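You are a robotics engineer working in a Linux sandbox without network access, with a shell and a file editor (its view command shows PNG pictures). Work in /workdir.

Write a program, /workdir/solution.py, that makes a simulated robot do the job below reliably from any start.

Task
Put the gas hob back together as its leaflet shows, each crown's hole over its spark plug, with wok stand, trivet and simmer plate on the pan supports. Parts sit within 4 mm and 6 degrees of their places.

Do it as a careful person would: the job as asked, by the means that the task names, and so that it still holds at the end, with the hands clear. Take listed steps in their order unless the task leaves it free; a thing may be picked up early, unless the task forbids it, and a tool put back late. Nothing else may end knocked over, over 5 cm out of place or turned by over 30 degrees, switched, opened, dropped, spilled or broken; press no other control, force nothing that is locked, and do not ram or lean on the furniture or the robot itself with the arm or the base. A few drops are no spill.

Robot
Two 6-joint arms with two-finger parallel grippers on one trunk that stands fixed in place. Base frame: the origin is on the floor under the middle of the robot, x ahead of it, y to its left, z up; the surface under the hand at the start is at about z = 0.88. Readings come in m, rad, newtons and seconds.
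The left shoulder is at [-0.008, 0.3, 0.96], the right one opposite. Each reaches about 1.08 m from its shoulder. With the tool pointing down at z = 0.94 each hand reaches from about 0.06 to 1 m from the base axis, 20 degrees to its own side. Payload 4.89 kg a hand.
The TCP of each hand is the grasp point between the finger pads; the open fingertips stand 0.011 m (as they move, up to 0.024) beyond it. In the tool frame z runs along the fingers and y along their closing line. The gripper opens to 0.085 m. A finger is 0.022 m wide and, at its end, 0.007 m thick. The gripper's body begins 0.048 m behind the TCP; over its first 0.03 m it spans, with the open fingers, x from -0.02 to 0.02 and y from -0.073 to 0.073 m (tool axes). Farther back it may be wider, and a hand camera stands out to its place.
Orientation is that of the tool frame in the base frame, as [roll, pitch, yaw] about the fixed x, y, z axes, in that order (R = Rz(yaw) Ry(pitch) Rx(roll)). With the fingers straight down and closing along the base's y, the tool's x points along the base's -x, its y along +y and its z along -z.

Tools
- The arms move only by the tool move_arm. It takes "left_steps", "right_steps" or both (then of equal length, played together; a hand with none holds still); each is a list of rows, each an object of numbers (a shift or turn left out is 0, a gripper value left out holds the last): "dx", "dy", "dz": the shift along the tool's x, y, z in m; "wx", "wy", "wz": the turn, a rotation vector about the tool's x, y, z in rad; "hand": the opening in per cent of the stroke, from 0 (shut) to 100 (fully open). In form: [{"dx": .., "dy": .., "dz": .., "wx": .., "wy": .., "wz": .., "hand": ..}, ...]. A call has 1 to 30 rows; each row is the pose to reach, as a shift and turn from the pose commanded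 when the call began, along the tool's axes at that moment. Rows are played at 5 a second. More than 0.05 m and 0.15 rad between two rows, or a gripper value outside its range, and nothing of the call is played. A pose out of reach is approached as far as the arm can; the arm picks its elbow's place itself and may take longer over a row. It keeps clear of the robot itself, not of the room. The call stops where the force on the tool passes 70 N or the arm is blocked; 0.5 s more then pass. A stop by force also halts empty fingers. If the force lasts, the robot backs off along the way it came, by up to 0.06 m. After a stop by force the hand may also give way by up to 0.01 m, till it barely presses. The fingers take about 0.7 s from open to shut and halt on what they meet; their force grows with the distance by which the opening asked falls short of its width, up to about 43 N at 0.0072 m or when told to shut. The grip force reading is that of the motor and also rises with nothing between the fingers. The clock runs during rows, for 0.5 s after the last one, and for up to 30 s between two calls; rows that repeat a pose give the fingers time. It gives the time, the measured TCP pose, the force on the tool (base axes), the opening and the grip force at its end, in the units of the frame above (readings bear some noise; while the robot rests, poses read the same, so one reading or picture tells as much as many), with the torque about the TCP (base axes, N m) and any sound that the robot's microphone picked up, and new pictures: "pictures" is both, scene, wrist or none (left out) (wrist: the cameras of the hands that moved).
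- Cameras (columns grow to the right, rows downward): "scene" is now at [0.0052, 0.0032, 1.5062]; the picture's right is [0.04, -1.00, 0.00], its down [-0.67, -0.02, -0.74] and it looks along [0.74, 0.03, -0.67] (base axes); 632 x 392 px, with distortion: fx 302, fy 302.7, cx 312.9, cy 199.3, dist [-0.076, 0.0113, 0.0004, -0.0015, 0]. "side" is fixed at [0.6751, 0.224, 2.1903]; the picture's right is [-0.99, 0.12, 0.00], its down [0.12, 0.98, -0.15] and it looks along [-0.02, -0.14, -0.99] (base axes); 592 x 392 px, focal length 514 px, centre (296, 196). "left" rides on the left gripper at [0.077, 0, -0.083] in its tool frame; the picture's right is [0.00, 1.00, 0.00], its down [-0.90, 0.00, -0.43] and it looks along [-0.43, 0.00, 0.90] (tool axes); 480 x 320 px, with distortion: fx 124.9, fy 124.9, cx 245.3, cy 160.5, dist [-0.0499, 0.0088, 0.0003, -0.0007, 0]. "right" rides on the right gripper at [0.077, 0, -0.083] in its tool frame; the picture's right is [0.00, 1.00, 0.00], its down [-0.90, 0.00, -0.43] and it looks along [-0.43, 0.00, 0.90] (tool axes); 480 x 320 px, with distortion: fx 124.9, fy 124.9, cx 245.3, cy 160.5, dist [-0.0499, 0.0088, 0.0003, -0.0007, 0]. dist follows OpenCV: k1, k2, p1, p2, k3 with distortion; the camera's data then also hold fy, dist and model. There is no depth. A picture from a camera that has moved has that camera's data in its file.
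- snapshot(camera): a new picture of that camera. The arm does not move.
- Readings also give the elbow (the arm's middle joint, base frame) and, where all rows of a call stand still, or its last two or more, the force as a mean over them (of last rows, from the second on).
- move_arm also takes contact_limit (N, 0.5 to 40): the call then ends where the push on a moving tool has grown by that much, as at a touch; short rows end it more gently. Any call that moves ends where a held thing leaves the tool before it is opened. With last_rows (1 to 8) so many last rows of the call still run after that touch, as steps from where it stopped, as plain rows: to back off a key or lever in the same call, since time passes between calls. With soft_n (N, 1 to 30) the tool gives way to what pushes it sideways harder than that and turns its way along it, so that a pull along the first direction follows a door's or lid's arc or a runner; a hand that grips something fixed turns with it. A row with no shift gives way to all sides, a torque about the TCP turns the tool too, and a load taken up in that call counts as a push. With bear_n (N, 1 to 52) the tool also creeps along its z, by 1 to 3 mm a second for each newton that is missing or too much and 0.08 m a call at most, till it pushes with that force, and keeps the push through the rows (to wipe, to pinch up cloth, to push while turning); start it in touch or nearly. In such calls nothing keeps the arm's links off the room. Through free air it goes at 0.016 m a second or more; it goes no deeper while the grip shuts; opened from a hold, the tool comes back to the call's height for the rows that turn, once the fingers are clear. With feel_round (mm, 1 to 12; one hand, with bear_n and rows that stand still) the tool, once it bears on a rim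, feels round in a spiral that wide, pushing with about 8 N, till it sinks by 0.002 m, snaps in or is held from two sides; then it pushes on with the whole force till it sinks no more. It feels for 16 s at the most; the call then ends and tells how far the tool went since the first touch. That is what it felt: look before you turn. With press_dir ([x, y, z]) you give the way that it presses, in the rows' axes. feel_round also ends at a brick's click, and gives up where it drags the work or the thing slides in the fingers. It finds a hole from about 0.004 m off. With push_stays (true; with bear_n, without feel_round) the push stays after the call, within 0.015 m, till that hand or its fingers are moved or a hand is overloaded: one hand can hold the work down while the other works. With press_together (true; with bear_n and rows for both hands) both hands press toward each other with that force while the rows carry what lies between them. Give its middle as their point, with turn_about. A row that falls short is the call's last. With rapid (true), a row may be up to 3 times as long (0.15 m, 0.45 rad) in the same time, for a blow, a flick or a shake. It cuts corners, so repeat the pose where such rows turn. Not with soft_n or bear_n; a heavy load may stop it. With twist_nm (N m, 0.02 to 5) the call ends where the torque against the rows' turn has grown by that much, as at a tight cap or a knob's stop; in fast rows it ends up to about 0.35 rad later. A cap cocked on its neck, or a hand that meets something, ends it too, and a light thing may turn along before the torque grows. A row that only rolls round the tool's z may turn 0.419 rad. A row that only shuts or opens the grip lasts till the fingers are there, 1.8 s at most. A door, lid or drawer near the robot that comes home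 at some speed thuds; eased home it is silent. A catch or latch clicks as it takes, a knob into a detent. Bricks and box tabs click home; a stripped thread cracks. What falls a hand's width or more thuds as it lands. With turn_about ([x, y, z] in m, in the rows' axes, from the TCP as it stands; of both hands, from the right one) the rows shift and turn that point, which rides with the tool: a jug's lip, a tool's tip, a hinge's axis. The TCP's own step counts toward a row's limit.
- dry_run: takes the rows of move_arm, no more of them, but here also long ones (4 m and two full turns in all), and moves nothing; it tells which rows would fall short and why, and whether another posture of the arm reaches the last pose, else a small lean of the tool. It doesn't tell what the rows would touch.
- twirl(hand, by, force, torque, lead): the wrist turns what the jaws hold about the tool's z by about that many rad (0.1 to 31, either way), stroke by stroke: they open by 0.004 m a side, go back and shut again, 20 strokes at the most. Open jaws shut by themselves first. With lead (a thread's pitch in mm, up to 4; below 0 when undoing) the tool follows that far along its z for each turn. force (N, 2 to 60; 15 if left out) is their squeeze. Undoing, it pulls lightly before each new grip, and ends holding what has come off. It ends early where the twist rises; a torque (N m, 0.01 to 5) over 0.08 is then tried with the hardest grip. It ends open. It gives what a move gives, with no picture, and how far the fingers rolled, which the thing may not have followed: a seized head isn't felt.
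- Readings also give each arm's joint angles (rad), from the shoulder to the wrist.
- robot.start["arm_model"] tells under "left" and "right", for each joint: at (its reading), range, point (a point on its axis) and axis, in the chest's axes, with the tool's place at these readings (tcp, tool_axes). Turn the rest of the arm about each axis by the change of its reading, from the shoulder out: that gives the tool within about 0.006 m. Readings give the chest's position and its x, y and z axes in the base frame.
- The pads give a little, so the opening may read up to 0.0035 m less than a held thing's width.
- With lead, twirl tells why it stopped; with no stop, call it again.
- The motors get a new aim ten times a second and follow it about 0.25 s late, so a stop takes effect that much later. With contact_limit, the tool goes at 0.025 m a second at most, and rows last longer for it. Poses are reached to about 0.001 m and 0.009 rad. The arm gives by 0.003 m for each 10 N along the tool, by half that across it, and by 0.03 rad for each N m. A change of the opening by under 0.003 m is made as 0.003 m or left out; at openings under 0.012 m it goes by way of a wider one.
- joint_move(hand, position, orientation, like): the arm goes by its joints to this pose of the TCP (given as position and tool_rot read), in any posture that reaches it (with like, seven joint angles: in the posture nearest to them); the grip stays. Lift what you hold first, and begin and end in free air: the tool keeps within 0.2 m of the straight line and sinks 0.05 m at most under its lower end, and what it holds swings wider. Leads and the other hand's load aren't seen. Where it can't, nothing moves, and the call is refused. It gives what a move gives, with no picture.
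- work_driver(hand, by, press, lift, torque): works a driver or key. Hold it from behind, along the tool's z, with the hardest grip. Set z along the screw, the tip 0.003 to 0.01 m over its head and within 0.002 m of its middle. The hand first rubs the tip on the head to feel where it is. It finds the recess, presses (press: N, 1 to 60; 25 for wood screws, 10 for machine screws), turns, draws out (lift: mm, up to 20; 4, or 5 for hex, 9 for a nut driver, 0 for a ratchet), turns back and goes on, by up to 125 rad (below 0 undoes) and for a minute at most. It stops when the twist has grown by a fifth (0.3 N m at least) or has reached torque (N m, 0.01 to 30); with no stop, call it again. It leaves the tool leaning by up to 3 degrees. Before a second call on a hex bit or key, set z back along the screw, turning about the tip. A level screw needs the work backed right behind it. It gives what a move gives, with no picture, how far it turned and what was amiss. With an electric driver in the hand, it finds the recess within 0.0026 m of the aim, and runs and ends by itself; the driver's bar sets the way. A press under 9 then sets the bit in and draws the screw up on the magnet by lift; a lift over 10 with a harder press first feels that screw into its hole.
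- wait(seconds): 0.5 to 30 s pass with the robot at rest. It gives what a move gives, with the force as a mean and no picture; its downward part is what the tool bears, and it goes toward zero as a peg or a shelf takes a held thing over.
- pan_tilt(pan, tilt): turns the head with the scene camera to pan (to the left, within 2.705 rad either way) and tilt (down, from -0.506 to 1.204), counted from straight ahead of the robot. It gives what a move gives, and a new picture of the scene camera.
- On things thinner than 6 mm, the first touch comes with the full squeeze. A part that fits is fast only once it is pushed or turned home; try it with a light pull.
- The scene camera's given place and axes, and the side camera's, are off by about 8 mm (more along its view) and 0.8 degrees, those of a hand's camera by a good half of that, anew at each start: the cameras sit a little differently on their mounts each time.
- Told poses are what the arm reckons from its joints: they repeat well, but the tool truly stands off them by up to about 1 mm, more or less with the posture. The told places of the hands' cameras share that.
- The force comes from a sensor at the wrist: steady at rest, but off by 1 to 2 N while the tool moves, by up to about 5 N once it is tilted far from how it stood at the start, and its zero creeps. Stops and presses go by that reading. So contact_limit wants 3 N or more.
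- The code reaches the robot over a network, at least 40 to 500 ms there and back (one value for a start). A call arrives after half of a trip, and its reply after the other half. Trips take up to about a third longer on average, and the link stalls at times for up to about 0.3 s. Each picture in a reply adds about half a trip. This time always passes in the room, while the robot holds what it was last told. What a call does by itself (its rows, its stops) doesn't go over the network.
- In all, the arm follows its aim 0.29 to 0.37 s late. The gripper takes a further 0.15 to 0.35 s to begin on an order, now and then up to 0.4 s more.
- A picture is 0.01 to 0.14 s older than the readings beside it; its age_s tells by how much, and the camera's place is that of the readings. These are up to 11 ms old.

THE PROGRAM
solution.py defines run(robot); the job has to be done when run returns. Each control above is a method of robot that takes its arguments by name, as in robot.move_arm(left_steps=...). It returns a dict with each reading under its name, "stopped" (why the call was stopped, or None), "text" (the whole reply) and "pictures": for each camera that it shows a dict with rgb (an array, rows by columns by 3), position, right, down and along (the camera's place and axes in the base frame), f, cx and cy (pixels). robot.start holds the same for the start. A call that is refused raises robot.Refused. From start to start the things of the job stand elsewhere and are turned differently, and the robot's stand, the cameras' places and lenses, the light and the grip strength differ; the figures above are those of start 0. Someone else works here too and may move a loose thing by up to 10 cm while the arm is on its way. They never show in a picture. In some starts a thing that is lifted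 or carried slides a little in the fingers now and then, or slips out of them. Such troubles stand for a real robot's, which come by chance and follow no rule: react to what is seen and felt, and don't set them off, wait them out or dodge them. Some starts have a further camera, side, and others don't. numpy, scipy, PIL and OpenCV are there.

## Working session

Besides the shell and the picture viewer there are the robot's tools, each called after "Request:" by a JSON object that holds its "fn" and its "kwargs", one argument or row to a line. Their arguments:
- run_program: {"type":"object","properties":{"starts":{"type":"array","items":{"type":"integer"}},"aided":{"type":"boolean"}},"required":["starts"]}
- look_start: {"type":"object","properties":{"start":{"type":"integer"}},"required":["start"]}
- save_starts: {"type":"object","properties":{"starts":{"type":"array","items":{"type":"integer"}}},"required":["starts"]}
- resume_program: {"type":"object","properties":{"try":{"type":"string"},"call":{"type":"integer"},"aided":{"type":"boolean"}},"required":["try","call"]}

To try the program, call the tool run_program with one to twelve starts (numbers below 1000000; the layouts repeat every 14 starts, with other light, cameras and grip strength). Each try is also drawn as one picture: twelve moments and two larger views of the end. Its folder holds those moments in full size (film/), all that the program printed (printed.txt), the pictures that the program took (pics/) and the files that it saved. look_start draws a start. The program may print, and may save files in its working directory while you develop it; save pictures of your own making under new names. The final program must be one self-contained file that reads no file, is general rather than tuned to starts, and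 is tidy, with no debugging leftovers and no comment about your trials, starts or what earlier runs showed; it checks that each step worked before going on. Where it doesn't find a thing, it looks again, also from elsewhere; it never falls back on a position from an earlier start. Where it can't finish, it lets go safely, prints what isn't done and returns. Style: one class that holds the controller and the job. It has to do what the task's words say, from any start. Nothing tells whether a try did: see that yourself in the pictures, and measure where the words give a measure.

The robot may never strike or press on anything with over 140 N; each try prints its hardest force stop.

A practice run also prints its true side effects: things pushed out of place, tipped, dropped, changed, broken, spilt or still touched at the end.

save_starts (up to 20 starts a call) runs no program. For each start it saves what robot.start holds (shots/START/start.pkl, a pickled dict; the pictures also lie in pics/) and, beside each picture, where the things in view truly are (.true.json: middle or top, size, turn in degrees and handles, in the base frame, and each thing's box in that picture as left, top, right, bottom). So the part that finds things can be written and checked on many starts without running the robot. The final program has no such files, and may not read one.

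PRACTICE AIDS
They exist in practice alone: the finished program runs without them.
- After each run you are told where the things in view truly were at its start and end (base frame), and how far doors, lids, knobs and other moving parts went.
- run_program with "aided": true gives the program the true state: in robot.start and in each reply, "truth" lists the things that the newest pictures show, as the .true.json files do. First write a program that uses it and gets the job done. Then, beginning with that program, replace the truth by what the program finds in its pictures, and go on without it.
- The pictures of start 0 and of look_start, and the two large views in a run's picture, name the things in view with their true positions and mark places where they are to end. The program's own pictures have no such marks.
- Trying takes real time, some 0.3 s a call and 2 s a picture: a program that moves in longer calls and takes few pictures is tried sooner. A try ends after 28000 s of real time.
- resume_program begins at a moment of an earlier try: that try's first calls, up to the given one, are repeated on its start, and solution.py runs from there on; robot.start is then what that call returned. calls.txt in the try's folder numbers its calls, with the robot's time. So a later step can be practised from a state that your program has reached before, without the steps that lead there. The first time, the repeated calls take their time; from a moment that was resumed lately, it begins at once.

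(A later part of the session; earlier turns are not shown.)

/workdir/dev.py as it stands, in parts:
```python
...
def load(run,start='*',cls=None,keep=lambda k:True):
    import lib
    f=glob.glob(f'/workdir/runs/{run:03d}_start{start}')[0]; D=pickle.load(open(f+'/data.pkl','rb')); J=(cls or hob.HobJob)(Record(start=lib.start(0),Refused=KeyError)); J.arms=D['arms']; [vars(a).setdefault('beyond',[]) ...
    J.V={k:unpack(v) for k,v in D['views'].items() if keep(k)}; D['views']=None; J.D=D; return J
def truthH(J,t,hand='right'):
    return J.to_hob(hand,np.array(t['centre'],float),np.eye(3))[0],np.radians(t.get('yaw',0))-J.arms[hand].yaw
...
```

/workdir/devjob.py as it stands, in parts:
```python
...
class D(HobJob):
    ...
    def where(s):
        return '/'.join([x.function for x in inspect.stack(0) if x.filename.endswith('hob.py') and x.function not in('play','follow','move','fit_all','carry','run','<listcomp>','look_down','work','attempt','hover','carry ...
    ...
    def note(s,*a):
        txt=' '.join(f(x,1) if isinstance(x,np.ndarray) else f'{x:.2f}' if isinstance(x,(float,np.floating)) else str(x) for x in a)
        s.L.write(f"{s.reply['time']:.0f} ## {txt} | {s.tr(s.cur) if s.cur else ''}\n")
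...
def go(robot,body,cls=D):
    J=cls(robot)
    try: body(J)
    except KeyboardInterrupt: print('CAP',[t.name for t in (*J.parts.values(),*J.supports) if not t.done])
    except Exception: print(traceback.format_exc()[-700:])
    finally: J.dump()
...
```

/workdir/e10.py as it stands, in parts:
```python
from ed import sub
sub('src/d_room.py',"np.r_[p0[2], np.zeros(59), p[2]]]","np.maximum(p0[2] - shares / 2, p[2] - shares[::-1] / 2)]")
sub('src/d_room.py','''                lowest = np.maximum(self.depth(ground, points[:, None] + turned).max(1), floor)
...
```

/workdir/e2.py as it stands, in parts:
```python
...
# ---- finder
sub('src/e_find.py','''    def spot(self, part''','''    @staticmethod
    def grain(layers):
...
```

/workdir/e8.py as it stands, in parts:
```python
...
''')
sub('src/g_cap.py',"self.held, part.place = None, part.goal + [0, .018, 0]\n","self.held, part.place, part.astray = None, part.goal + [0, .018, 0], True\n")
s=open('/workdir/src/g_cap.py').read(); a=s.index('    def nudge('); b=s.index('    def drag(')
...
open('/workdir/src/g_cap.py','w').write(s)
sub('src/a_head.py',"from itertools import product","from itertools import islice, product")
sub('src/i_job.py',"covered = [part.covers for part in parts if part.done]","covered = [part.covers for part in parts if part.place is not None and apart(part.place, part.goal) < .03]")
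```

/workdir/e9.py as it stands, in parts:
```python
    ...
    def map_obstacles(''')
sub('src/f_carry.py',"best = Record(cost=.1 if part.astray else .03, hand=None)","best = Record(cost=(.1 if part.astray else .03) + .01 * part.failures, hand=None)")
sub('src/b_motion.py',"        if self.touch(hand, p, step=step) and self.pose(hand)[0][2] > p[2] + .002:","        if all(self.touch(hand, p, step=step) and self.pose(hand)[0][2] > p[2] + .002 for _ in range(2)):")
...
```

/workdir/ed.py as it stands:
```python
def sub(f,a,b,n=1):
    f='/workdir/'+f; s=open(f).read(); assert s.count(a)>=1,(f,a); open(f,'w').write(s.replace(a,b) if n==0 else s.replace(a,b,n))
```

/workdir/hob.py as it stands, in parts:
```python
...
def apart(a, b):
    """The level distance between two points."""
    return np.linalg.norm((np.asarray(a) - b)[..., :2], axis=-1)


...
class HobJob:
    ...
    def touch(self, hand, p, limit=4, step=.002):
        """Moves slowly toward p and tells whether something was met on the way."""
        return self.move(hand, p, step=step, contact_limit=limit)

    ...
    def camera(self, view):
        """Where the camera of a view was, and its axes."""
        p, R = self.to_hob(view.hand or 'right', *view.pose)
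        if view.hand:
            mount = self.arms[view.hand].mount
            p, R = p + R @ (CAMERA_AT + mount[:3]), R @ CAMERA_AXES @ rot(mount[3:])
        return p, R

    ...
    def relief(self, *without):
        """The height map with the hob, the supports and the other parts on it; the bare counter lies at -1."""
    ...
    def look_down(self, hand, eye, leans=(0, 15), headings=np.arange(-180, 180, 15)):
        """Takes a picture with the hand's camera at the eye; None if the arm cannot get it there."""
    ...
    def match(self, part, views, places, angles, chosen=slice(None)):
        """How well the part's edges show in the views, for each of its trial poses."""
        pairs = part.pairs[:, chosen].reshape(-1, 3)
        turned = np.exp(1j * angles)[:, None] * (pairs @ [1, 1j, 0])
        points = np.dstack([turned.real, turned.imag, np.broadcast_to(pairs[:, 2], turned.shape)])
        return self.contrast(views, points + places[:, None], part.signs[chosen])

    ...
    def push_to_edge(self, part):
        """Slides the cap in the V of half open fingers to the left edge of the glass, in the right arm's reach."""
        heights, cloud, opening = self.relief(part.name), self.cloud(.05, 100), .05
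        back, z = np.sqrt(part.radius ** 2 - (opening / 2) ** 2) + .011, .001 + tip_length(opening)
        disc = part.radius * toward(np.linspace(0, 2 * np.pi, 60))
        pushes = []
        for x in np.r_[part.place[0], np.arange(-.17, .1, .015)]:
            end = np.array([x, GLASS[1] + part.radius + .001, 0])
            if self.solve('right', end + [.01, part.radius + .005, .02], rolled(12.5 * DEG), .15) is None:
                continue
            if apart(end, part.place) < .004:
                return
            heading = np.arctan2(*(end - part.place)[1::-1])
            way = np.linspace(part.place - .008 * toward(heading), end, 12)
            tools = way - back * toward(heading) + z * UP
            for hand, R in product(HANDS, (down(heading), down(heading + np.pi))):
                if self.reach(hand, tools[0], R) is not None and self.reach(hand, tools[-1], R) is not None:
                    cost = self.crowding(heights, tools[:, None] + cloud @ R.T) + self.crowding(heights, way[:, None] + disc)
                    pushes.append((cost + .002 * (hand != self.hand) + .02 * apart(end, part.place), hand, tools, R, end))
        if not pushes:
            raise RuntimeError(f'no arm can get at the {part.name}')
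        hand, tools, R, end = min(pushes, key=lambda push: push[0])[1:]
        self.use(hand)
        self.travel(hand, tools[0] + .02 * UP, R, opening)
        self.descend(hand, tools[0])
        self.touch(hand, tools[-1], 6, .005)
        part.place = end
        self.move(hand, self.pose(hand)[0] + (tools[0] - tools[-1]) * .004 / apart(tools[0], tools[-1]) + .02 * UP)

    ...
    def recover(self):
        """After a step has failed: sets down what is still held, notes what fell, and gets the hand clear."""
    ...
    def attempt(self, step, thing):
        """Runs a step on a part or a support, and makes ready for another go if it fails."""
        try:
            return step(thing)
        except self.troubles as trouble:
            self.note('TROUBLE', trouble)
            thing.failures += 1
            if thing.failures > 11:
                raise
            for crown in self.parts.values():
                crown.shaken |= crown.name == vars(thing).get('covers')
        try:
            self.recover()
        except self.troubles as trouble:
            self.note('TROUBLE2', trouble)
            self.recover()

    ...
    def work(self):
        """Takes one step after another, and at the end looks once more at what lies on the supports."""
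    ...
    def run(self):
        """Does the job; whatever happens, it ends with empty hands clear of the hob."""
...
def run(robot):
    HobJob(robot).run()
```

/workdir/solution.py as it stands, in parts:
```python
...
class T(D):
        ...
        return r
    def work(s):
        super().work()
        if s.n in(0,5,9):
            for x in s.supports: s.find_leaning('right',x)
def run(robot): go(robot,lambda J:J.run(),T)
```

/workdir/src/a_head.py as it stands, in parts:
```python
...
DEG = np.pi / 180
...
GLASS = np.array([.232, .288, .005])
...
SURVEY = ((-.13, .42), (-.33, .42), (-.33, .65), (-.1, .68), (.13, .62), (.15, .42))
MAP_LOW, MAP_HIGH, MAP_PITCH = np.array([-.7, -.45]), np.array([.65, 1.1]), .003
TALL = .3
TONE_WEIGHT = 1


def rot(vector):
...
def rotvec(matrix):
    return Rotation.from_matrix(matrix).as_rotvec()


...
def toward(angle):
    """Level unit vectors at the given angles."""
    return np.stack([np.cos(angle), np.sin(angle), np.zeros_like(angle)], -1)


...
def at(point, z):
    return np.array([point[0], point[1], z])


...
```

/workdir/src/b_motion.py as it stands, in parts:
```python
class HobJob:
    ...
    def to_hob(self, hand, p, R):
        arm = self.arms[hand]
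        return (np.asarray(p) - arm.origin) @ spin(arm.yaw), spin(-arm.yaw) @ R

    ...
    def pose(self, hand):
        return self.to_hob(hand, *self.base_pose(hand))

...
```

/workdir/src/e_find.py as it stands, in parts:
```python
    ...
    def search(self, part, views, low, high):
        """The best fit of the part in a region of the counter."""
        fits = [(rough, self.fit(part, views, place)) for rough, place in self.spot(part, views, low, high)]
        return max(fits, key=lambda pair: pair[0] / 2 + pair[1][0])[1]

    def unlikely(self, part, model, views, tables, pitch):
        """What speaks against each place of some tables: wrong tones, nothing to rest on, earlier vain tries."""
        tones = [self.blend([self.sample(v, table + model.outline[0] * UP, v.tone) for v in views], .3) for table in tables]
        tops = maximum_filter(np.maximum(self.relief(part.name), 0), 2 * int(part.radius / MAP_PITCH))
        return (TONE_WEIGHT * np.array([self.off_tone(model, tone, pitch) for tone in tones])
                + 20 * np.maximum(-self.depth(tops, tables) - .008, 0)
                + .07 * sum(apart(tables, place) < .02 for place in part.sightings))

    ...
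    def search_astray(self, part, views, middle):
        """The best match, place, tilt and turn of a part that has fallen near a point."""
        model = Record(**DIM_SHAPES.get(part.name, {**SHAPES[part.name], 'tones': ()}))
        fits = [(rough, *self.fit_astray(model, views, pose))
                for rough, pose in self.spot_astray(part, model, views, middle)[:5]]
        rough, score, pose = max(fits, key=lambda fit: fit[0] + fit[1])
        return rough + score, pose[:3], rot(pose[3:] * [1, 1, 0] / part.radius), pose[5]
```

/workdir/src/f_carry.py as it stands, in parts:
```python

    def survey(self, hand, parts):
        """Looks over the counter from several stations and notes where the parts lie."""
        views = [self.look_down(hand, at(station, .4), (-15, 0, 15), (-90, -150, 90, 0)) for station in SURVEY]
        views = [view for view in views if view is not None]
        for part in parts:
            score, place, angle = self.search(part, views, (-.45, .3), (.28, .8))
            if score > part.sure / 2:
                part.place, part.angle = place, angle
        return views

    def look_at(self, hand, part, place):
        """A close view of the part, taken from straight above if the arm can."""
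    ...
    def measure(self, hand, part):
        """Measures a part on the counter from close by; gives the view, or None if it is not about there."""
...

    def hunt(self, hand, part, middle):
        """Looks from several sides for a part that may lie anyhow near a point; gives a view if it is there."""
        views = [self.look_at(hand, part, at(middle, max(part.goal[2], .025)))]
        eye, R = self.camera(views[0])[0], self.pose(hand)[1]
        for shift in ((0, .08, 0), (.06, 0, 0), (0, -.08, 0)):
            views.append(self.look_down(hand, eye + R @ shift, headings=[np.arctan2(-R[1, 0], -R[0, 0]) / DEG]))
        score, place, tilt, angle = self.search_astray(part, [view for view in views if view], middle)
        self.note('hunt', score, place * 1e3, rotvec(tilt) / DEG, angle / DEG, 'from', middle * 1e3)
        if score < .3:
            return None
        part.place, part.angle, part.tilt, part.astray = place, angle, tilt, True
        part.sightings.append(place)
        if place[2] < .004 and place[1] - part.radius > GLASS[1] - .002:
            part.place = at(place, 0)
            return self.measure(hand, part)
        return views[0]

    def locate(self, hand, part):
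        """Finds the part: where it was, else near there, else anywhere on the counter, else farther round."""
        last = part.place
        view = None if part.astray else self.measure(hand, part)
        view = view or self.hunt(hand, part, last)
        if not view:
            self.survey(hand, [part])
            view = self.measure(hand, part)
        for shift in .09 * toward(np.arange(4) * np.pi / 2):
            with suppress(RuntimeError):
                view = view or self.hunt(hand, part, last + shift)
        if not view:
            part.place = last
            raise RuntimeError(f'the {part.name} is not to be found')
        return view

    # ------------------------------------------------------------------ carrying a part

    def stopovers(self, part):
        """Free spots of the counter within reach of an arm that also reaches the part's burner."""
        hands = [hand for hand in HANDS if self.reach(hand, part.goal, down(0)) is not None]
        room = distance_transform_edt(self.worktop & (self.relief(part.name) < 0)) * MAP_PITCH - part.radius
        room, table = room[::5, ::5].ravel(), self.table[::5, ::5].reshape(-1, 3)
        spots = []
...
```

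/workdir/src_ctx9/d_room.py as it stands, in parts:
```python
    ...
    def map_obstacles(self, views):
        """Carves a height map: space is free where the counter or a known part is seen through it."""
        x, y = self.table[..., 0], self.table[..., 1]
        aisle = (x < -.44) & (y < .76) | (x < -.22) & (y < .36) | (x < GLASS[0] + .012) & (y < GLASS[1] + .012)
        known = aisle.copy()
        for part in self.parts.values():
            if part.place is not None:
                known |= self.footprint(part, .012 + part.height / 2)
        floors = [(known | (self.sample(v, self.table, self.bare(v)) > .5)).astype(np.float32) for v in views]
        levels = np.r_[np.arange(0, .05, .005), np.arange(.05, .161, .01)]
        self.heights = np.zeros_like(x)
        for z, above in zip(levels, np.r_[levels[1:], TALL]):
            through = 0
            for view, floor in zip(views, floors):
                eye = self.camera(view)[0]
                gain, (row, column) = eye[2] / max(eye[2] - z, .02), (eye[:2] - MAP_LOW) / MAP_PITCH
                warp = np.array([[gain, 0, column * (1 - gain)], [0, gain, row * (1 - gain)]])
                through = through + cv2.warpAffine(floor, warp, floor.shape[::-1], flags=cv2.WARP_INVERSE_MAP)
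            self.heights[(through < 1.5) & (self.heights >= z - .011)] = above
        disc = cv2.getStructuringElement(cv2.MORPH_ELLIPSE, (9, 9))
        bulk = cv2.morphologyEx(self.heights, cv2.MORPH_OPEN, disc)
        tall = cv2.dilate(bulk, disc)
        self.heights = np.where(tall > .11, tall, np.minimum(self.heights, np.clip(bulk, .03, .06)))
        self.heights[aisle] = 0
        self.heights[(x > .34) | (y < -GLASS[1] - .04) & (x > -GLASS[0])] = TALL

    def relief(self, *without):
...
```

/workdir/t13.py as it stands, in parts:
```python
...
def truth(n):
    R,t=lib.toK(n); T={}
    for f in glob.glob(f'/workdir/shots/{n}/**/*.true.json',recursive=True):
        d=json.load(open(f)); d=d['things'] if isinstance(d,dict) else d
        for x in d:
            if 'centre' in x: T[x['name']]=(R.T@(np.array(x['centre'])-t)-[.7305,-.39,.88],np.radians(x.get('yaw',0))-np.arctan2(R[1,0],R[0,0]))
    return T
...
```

```bash
cd /workdir && python - <<'E'
from ed import sub
import re
s=open('src/f_carry.py').read(); e=open('src/e_find.py').read()
print('def survey' in s,'def survey' in e,'def hunt' in s)
F='src/f_carry.py' if 'def survey' in s else 'src/e_find.py'
sub(F,'''    def survey(self, hand, parts):
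        """Looks over the counter from several stations and notes where the parts lie."""
        views = [self.look_down(hand, at(station, .4), (-15, 0, 15), (-90, -150, 90, 0)) for station in SURVEY]
        views = [view for view in views if view is not None]
        for part in parts:
            score, place, angle = self.search(part, views, (-.45, .3), (.28, .8))
            if score > part.sure / 2:
                part.place, part.angle = place, angle
        return views
''','''    def survey(self, hand, parts, shift=(0, 0, 0)):
        """Looks over the counter from several stations and notes where the parts seem to lie."""
        views = [self.look_down(hand, at(station, .4) + shift, (-15, 0, 15), (-90, -150, 90, 0)) for station in SURVEY]
        views = [view for view in views if view is not None]
        if not views:
            raise RuntimeError(f'the {hand} camera cannot get over the counter')
        for part in parts:
            part.place, part.angle = self.search(part, views, (-.45, .3), (.28, .8))[1:]
        return views
''')
a=s.index('    def hunt('); b=s.index('    # ------------------------------------------------------------------ carrying a part')
s=open('src/f_carry.py').read(); a=s.index('    def hunt('); b=s.index('    # ------------------------------------------------------------------ carrying a part')
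s=s[:a]+'''    def hunt(self, hand, part, middle):
        """Looks from several sides for a part that may lie anyhow near a point; gives the best find and a view."""
        views = [self.look_at(hand, part, at(middle, max(part.goal[2], .025)))]
        eye, R = self.camera(views[0])[0], self.pose(hand)[1]
        for shift in ((0, .08, 0), (.06, 0, 0), (0, -.08, 0)):
            views.append(self.look_down(hand, eye + R @ shift, headings=[np.arctan2(-R[1, 0], -R[0, 0]) / DEG]))
        score, place, tilt, angle = self.search_astray(part, [view for view in views if view], middle)
        self.note('hunt', score, place * 1e3, rotvec(tilt) / DEG, angle / DEG, 'from', middle * 1e3)
        return Record(score=score, place=place, tilt=tilt, angle=angle, view=views[0])

    def confirm(self, hand, part, place):
        """Measures the part if it lies on the counter near a place; else its record stays as it was."""
        last, part.place, view = part.place, at(place, 0), None
        with suppress(RuntimeError):
            view = self.measure(hand, part)
        part.place = part.place if view else last
        return view

    def locate(self, hand, part):
        """Finds the part: where it was, else near there, else anywhere on the counter, else farther round."""
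        view = None if part.astray else self.measure(hand, part)
        if view:
            return view
        last, best = part.place, Record(score=.3, view=None)
        for k, shift in enumerate([0, *.1 * toward(np.arange(4) * np.pi / 2 + part.failures)]):
            with suppress(RuntimeError):
                best = max(best, self.hunt(hand, part, last + shift), key=lambda find: find.score)
            flat = best.view and best.place[2] < .004 and best.place[1] - part.radius > GLASS[1] - .002
            view = flat and self.confirm(hand, part, best.place)
            if not view and k == 0 and best.score < .4:
                self.survey(hand, [part], at(.04 * toward(2. * part.failures), -.05))
                guess, part.place = part.place, last
                view = self.confirm(hand, part, guess)
            if view:
                return view
            if best.score > .4:
                break
        if not best.view:
            raise RuntimeError(f'the {part.name} is not to be found')
        part.place, part.angle, part.tilt, part.astray = best.place, best.angle, best.tilt, True
        part.sightings.append(best.place)
        return best.view

'''+s[b:]
open('src/f_carry.py','w').write(s)
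sub('src/a_head.py',"TONE_WEIGHT = 1\n","")
sub('src/e_find.py',"TONE_WEIGHT *","2.5 *")
E
python build.py; python - <<'E'
from dev import *
for run,st in((48,166),(46,138),(47,152)):
    J=load(run,st,keep=lambda k:'medium crown approach' in k); v=list(J.V.values())[0]; p,R=J.to_hob('right',*v.pose)
    print(st,p,np.degrees(np.arctan2(-R[1,0],-R[0,0])),J.camera(v)[0],{k:(truthH(J,t)[0]*1e3).round().tolist() for k,t in v.truth.items() if not any(w in k for w in('burner','support','wok','triv','simmer'))})
    if st==166:
        J.heights=J.D['heights']; m=J.relief(); i0,j0=((np.array([.05,.3])-MAP_LOW)/MAP_PITCH).astype(int); c=m[i0:i0+100,j0:j0+150][::-1,::-1]
        im=cv2.resize(cv2.applyColorMap(np.clip(c/.2*255,0,255).astype(np.uint8),cv2.COLORMAP_JET),(480,320),interpolation=0)
        cv2.imwrite('v/a.png',np.hstack([v.rgb[...,::-1].astype(np.uint8),im]))
E
```

```text
True False True
166 [0.2031 0.5078 0.0534] -128.15352141490894 [0.2514 0.5704 0.1355] {'glass jar': [223.0, 378.0, 64.0], 'dark wooden spoon': [222.0, 352.0, 110.0]}
138 [0.2044 0.5084 0.053 ] -128.41411177412715 [0.2496 0.5664 0.1376] {'glass jar': [223.0, 377.0, 63.0], 'dark wooden spoon': [222.0, 351.0, 109.0]}
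152 [0.2026 0.5085 0.0527] -127.98669460587377 [0.2481 0.57   0.1368] {'glass jar': [223.0, 378.0, 64.0], 'dark wooden spoon': [221.0, 353.0, 110.0]}
```

View /workdir/v/a.png

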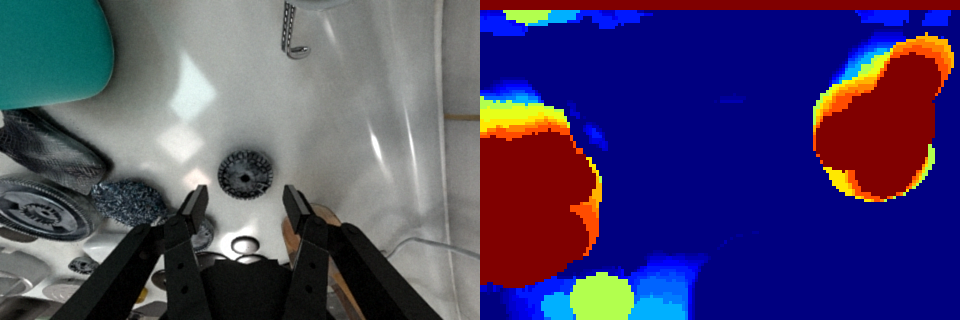

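```bash
cd /workdir && python - <<'E'
from dev import *
J=load(48,166,keep=lambda k:'measure' in k or 'survey' in k); K=list(J.V); print([(k[:3],(J.camera(J.V[k])[0]*1e3).round().tolist()) for k in K])
f=cv2.imread('runs/048_start166/pics/000_scene.png'); g=cv2.imread('runs/048_start166/film/'+sorted(os.listdir('runs/048_start166/film'))[-4]); print(f.shape,g.shape,sorted(os.listdir('runs/048_start166/film')))
a=cv2.resize(g[20:260,200:560],(720,480),interpolation=cv2.INTER_CUBIC)
b=cv2.resize(J.V[K[-1]].rgb[...,::-1].astype(np.uint8),(720,480),interpolation=cv2.INTER_CUBIC)
cv2.imwrite('v/a.png',np.hstack([a,b]))
E
```

```text
[('010', [-130.0, 419.0, 400.0]), ('011', [-329.0, 417.0, 400.0]), ('012', [-332.0, 649.0, 399.0]), ('013', [-101.0, 682.0, 399.0]), ('014', [132.0, 621.0, 400.0]), ('015', [150.0, 423.0, 400.0]), ('016', [206.0, 509.0, 135.0])]
(392, 632, 3) (400, 640, 3) ['00_0s.png', '01_13s.png', '02_21s.png', '03_33s.png', '04_44s.png', '05_64s.png', '06_69s.png', '07_80s.png', '08_103s.png', '09_119s.png', '10_127s.png', '11_137s.png']
```

View /workdir/v/a.png

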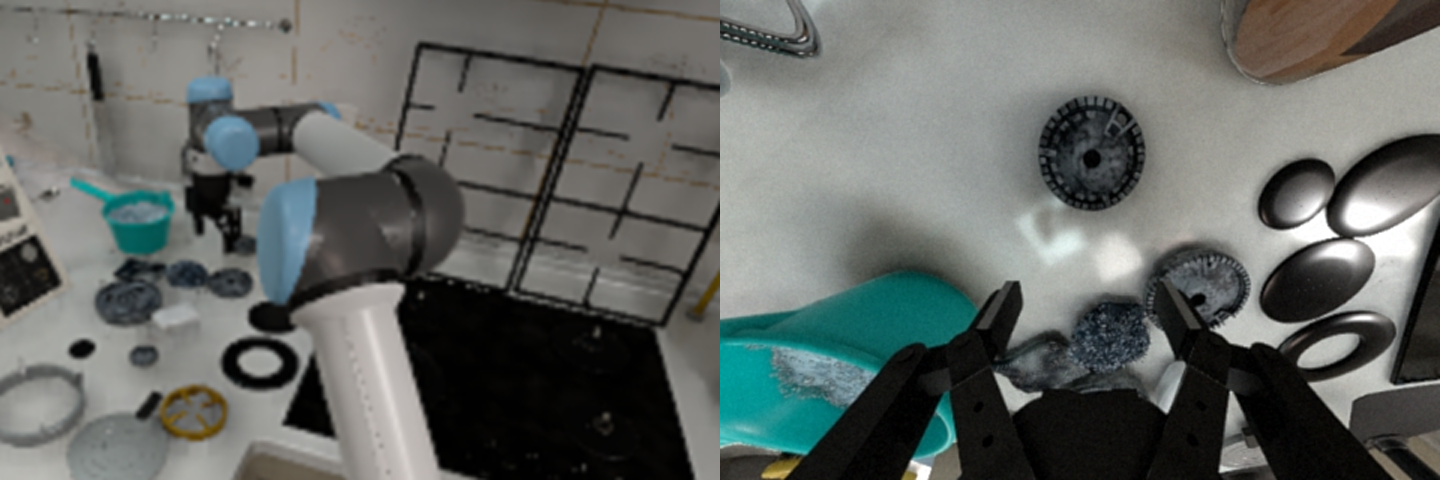

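```bash
cd /workdir && python - <<'E'
from ed import sub
sub('src/d_room.py',"        self.heights[(x > .34) | (y < -GLASS[1] - .04) & (x > -GLASS[0])] = TALL\n","        self.heights[(x > np.where(y > GLASS[1], WALL - HANGING, WALL)) | (y < -GLASS[1] - .04) & (x > -GLASS[0])] = TALL\n")
sub('src/a_head.py',"TALL = .3\n","TALL = .3\n# The wall behind the counter, and how far the utensils that hang on it may stand out.\nWALL, HANGING = .34, .07\n")
E
python build.py; python rep2.py 48 153 565 720 all | cut -c1-140 | grep -vE "look_at|recover"; python rep2.py 46 127 640 720 all | cut -c1-140 | grep -vE "look_at|recover"
```

```text
566 r put/let_go/slip_off (-76.4 161.9 78.2) dz-0.5 w50.0 F(0 -0 0) (-76.5 162.0 35.0) y-90 t0 
569 check wok cap 0.34 (-1.5 -1.5) 0.00 | (-76.5 162.0 35.0) y-90 t0
569 CARRY medium cap (77.7 329.5 0.0) | (78.5 328.0 2.0) y-90 t0
579 r approach/travel/rise (23.3 383.6 69.2) dz0.5 w85.3 F(0 -0 0) (78.5 328.0 2.0) y-90 t0 
582 r approach/travel (78.6 334.2 112.4) dz-1.0 w81.3 F(0 -0 0) (78.5 328.0 2.0) y-90 t0 
584 r approach/travel (79.7 332.5 40.5) dz1.3 w81.3 F(1 -0 0) (78.5 328.0 2.0) y-90 t0 
584 take right cost 0.24 lean 8.00 seen (79.2 327.7 0.0) 1.15 to (125.8 150.5 28.0) 0.00 | (78.5 328.0 2.0) y-90 t0
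585 r take (79.3 332.8 23.6) dz-0.6 w81.3 F(0 -1 0) (78.5 328.0 2.0) y-90 t0 
587 r take/touch (79.5 332.7 15.4) dz6.3 w81.3 F(1 -1 1) (78.5 328.0 2.0) y-90 t0 TOUCH
589 r take (78.4 332.6 18.2) dz-0.2 w81.3 F(1 -1 -0) (78.5 328.0 2.0) y-90 t0 
591 r take/grip (78.3 332.3 20.6) dz2.2 w70.5 F(-1 -1 4) (79.5 328.0 2.0) y-90 t0 
593 r take (78.6 332.5 32.4) dz-0.2 w69.9 F(0 -1 -0) (79.5 328.0 2.0) y-90 t0 
593 TROUBLE the medium cap is not in the fingers | (79.5 328.0 2.0) y-90 t0
597 CARRY medium cap (79.2 327.7 0.0) | (79.5 328.0 2.0) y-90 t0
606 r locate/hunt/travel (-32.1 322.3 82.8) dz-0.4 w85.3 F(0 -0 -0) (79.5 328.0 2.0) y-90 t0 
606 hunt 0.83 (79.2 328.0 -2.5) (0.8 -0.8 0.0) 0.00 from (79.2 327.7 0.0) | (79.5 328.0 2.0) y-90 t0
611 CARRY medium crown (125.8 150.5 11.0) | (125.5 150.0 20.0) y-28 t0
614 check medium crown 0.34 (-0.2 -1.0) 360.43 | (125.5 150.0 20.0) y-28 t0
614 CARRY small cap (107.0 390.2 0.0) | (108.5 388.0 2.0) y-90 t0
626 r approach/travel/rise (32.3 369.8 100.1) dz0.8 w85.3 F(0 -0 -0) (108.5 388.0 2.0) y-90 t0 
632 r approach/travel (109.7 389.1 44.8) dz-0.7 w59.9 F(-0 -0 -0) (108.5 388.0 2.0) y-90 t0 
632 take right cost 0.45 lean 15.00 seen (108.0 388.2 0.0) 1.72 to (-77.0 -162.5 26.0) 0.00 | (108.5 388.0 2.0) y-90 t0
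633 r take (109.5 389.1 31.0) dz0.5 w59.9 F(-1 -0 0) (108.5 388.0 2.0) y-90 t0 
636 r take/touch (109.4 388.4 20.2) dz3.7 w59.9 F(-0 -0 1) (108.5 388.0 2.0) y-90 t0 TOUCH
637 r take (109.3 388.3 22.1) dz-0.1 w59.9 F(-0 -0 0) (108.5 388.0 2.0) y-90 t0 
639 r take/grip (109.2 388.3 22.1) dz-0.1 w53.2 F(-1 -1 1) (108.5 388.0 2.0) y-90 t0 
641 r take (109.3 388.4 34.0) dz-0.1 w53.2 F(-0 -0 -1) (108.5 388.0 14.0) y-90 t0 
647 r put/travel (24.3 117.4 47.6) dz0.3 w53.2 F(0 -0 -0) (23.5 117.0 27.0) y-90 t0 
652 r put/travel (-76.9 -161.8 67.4) dz-0.7 w53.2 F(-0 -0 -0) (-78.5 -162.0 47.0) y-91 t0 
654 r put (-75.6 -161.1 66.3) dz0.2 w53.2 F(-0 -0 -0) (-76.5 -162.0 46.0) y-90 t0 
657 r put/touch (-75.5 -162.6 47.3) dz7.2 w53.2 F(-0 -0 1) (-76.5 -163.0 28.0) y-90 t0 TOUCH
659 r put/let_go/grip (-75.5 -162.6 47.3) dz0.0 w60.5 F(-0 -0 0) (-76.5 -163.0 28.0) y-90 t0 
662 r put/let_go/slip_off (-75.5 -162.7 72.2) dz-0.1 w60.5 F(-0 -1 -0) (-76.5 -163.0 28.0) y-90 t0 
664 check small crown 0.11 0.05 | (-76.5 -163.0 28.0) y-90 t0
664 CARRY medium cap (79.2 327.7 0.0) | (79.5 328.0 2.0) y-90 t0
675 r approach/travel (82.9 324.3 39.6) dz0.4 w81.3 F(-0 0 -0) (79.5 328.0 2.0) y-90 t0 
675 take right cost 0.24 lean 8.00 seen (79.2 327.7 0.0) 0.00 to (125.8 150.5 28.0) 0.00 | (79.5 328.0 2.0) y-90 t0
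676 r take (83.0 324.8 23.6) dz-0.6 w81.3 F(-0 -0 0) (79.5 328.0 2.0) y-90 t0 
678 r take/touch (83.2 324.5 17.1) dz8.0 w81.3 F(-0 -0 1) (79.5 328.0 2.0) y-90 t0 TOUCH
678 TROUBLE something is in the way of the fingers | (79.5 328.0 2.0) y-90 t0
683 CARRY medium crown (125.8 150.5 11.0) | (125.5 150.0 20.0) y-28 t0
686 check medium crown 0.34 (0.0 -0.5) 360.07 | (125.5 150.0 20.0) y-28 t0
686 CARRY medium cap (79.2 327.7 0.0) | (79.5 328.0 2.0) y-90 t0
693 r approach/travel/rise (12.2 365.9 71.1) dz-0.4 w85.3 F(0 -0 -0) (79.5 328.0 2.0) y-90 t0 
697 r approach/travel (47.4 348.6 96.3) dz0.8 w81.3 F(0 -0 0) (79.5 328.0 2.0) y-90 t0 
701 r approach/travel (79.0 332.2 113.1) dz-0.3 w81.3 F(0 -1 0) (79.5 328.0 2.0) y-90 t0 
703 r approach/travel (79.3 332.5 39.7) dz0.5 w81.3 F(0 -1 0) (79.5 328.0 2.0) y-90 t0 
703 take right cost 0.24 lean 8.00 seen (79.4 327.7 0.0) 2.86 to (125.8 150.5 28.0) 0.00 | (79.5 328.0 2.0) y-90 t0
704 r take (79.3 332.6 24.3) dz0.1 w81.3 F(1 -1 1) (79.5 328.0 2.0) y-90 t0 
707 r take/touch (78.9 332.6 15.2) dz6.1 w81.3 F(0 -0 1) (79.5 328.0 2.0) y-90 t0 TOUCH
708 r take (79.1 332.6 18.4) dz0.2 w81.3 F(0 -1 0) (79.5 328.0 2.0) y-90 t0 
710 r take/grip (79.0 332.6 18.7) dz0.5 w73.7 F(1 -1 0) (79.5 328.0 2.0) y-90 t0 
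712 r take (79.7 332.7 30.6) dz-0.1 w73.7 F(0 -1 -1) (79.5 328.0 14.0) y-90 t0 
715 r put/travel/rise (79.5 332.8 73.3) dz0.0 w73.7 F(1 -1 -1) (79.5 328.0 57.0) y-90 t0 
719 r put/travel (125.9 155.0 66.9) dz0.2 w73.7 F(0 -1 -1) (125.5 150.0 51.0) y-90 t0 
720 r put (125.0 154.9 64.5) dz-0.2 w73.7 F(1 -0 -1) (125.5 150.0 48.0) y-90 t0 
643 r put/travel (13.3 89.2 45.8) dz-1.7 w53.5 F(-1 1 -1) (12.5 89.0 26.0) y-90 t0 
648 r put/travel (-74.3 -164.1 66.1) dz-2.2 w53.5 F(-1 1 -1) (-74.5 -164.0 46.0) y-89 t0 
650 r put (-75.4 -163.0 65.9) dz-0.4 w53.5 F(-1 1 -0) (-75.5 -163.0 46.0) y-90 t0 
654 r put/touch (-75.3 -162.9 47.6) dz7.3 w53.5 F(-1 1 1) (-75.5 -163.0 28.0) y-90 t0 TOUCH
656 r put/let_go/grip (-75.3 -162.9 47.6) dz0.0 w60.5 F(-1 1 -0) (-75.5 -163.0 28.0) y-90 t0 
658 r put/let_go/slip_off (-75.2 -163.1 72.9) dz0.3 w60.5 F(-1 1 -1) (-75.5 -163.0 28.0) y-90 t0 
662 check small crown 0.05 0.01 | (-75.5 -163.0 28.0) y-90 t0
662 CARRY large cap (7.0 376.7 0.0) | (7.5 377.0 2.0) y-90 t0
667 push right 0.77 (7.5 338.5 0.0) | (7.5 377.0 2.0) y-90 t0
672 r push_to_edge/travel (7.3 438.5 42.6) dz0.6 w50.4 F(1 0 -1) (7.5 377.0 2.0) y-90 t0 
675 r descend/<genexpr>/touch (7.5 438.3 22.2) dz0.2 w50.4 F(-0 -0 -0) (7.5 377.0 2.0) y-90 t0 
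677 r push_to_edge/touch (7.4 420.1 22.5) dz0.5 w50.4 F(0 0 -1) (7.5 363.0 2.0) y-90 t0 TOUCH
678 r push_to_edge (8.5 424.1 41.5) dz-1.0 w50.4 F(-0 1 -1) (7.5 363.0 2.0) y-90 t0 
685 TROUBLE the large cap is not at the edge of the glass | (7.5 363.0 2.0) y-90 t0
690 CARRY large crown (123.6 -162.0 11.0) | (123.5 -162.0 20.0) y-21 t0
695 check large crown 0.57 (-0.5 0.2) 360.00 | (123.5 -162.0 20.0) y-21 t0
695 CARRY large cap (7.8 363.0 0.0) | (7.5 363.0 2.0) y-90 t0
701 push right 0.49 (7.8 338.5 0.0) | (7.5 363.0 2.0) y-90 t0
705 r push_to_edge/travel (8.1 425.2 42.0) dz-0.0 w50.4 F(-0 0 -1) (7.5 363.0 2.0) y-90 t0 
707 r descend/<genexpr>/touch (8.0 425.0 21.9) dz-0.1 w50.4 F(-0 0 -1) (7.5 363.0 2.0) y-90 t0 
710 r push_to_edge/touch (8.0 392.1 22.4) dz0.4 w50.4 F(-0 1 -1) (7.5 339.0 2.0) y-90 t0 
712 r push_to_edge (7.8 396.0 42.1) dz-0.3 w50.4 F(-0 0 -1) (7.5 339.0 2.0) y-90 t0 
720 r upend/travel (6.8 383.9 45.5) dz-0.9 w28.3 F(-0 -0 -1) (7.5 339.0 2.0) y-90 t0 
```

```bash
cd /workdir && python - <<'E'
from ed import sub
sub('src/g_cap.py','''        self.touch(hand, tools[-1], 6, .005)
''','''        if self.touch(hand, tools[-1], 6, .005) and apart(self.pose(hand)[0], tools[-1]) > .004:
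            self.touch(hand, tools[-1], 6, .005)
''')
E
python build.py; cat > final.py <<'E'
"hob.py without the logging calls -> solution.py (or the given file)"
import re,sys,subprocess
subprocess.run(['python','build.py'])
s=''.join(l for l in open('hob.py') if not re.match(r'\s*self\.note\(',l))
s=s.replace('''        except self.troubles as trouble:
            thing.failures += 1''','''        except self.troubles:
            thing.failures += 1''').replace('''        except self.troubles as trouble:
            self.recover()

''','''        except self.troubles:
            self.recover()

''')
compile(s,'s','exec'); assert 'self.note(' not in s
open(sys.argv[1] if len(sys.argv)>1 else 'solution.py','w').write(s)
print(len(s.splitlines()),'lines; longest',max(map(len,s.splitlines())),'; over 120:',sum(len(l)>120 for l in s.splitlines()))
E
python final.py cand.py; python -m pyflakes cand.py 2>&1 | head; cp solution.py devrun.py; python - <<'E'
import re
s=open('/workdir/devrun.py').read(); s=s[:s.index('    def work(s):')]+'def run(robot): go(robot,lambda J:J.run(),T)\n'
open('/workdir/devrun.py','w').write(s); open('/workdir/solution.py','w').write(s)
E
timeout 300 python t13.py 0 2 9 12 2>&1 | cut -c1-260
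```

```text
1598 lines; longest 130 ; over 120: 14
python3.13: No module named pyflakes
0 24 wcr:l8/0.3 scr:r0/0.3 lcr:r10/0.5 mcr:l8/2.5->0.02,0.48 mcr:r0/0.5 mca:r0/0.0 wri:r0/0.0 wca:r0/0.0 sca:r8/0.2 ttr:r0/0.0 wst:r0/0.0 spl:r0/0.2
2 27 wcr:l0/0.0 scr:r8/0.5 mcr:l0/2.3->-0.17,0.48 mcr:r0/0.6 lcr:l10/2.6->-0.22,0.54 lcr:r10/0.8 wri:r0/0.0 wca:l0/0.3 mca:l22/0.7 sca:l15/2.4->-0.10,0.38 sca:r0/0.3 wst:r0/0.0 ttr:r0/0.0 spl:r0/0.2
9 16 wcr:r0/0.0 scr:r0/0.0 mcr:r0/0.2 lcr:r10/0.5 mca:r0/0.0 sca:r0/0.0 wri:r0/0.0 wca:r0/0.0 wst:r0/0.0 ttr:r0/0.0 spl:r0/0.2
12 17 wcr:r0/0.0 scr:r0/0.1 mcr:r0/0.1 lcr:r10/0.5 mca:r0/0.0 sca:r0/0.0 wri:r0/0.0 wca:r0/0.0 wst:r0/0.0 ttr:r0/0.0 spl:r0/0.2
```

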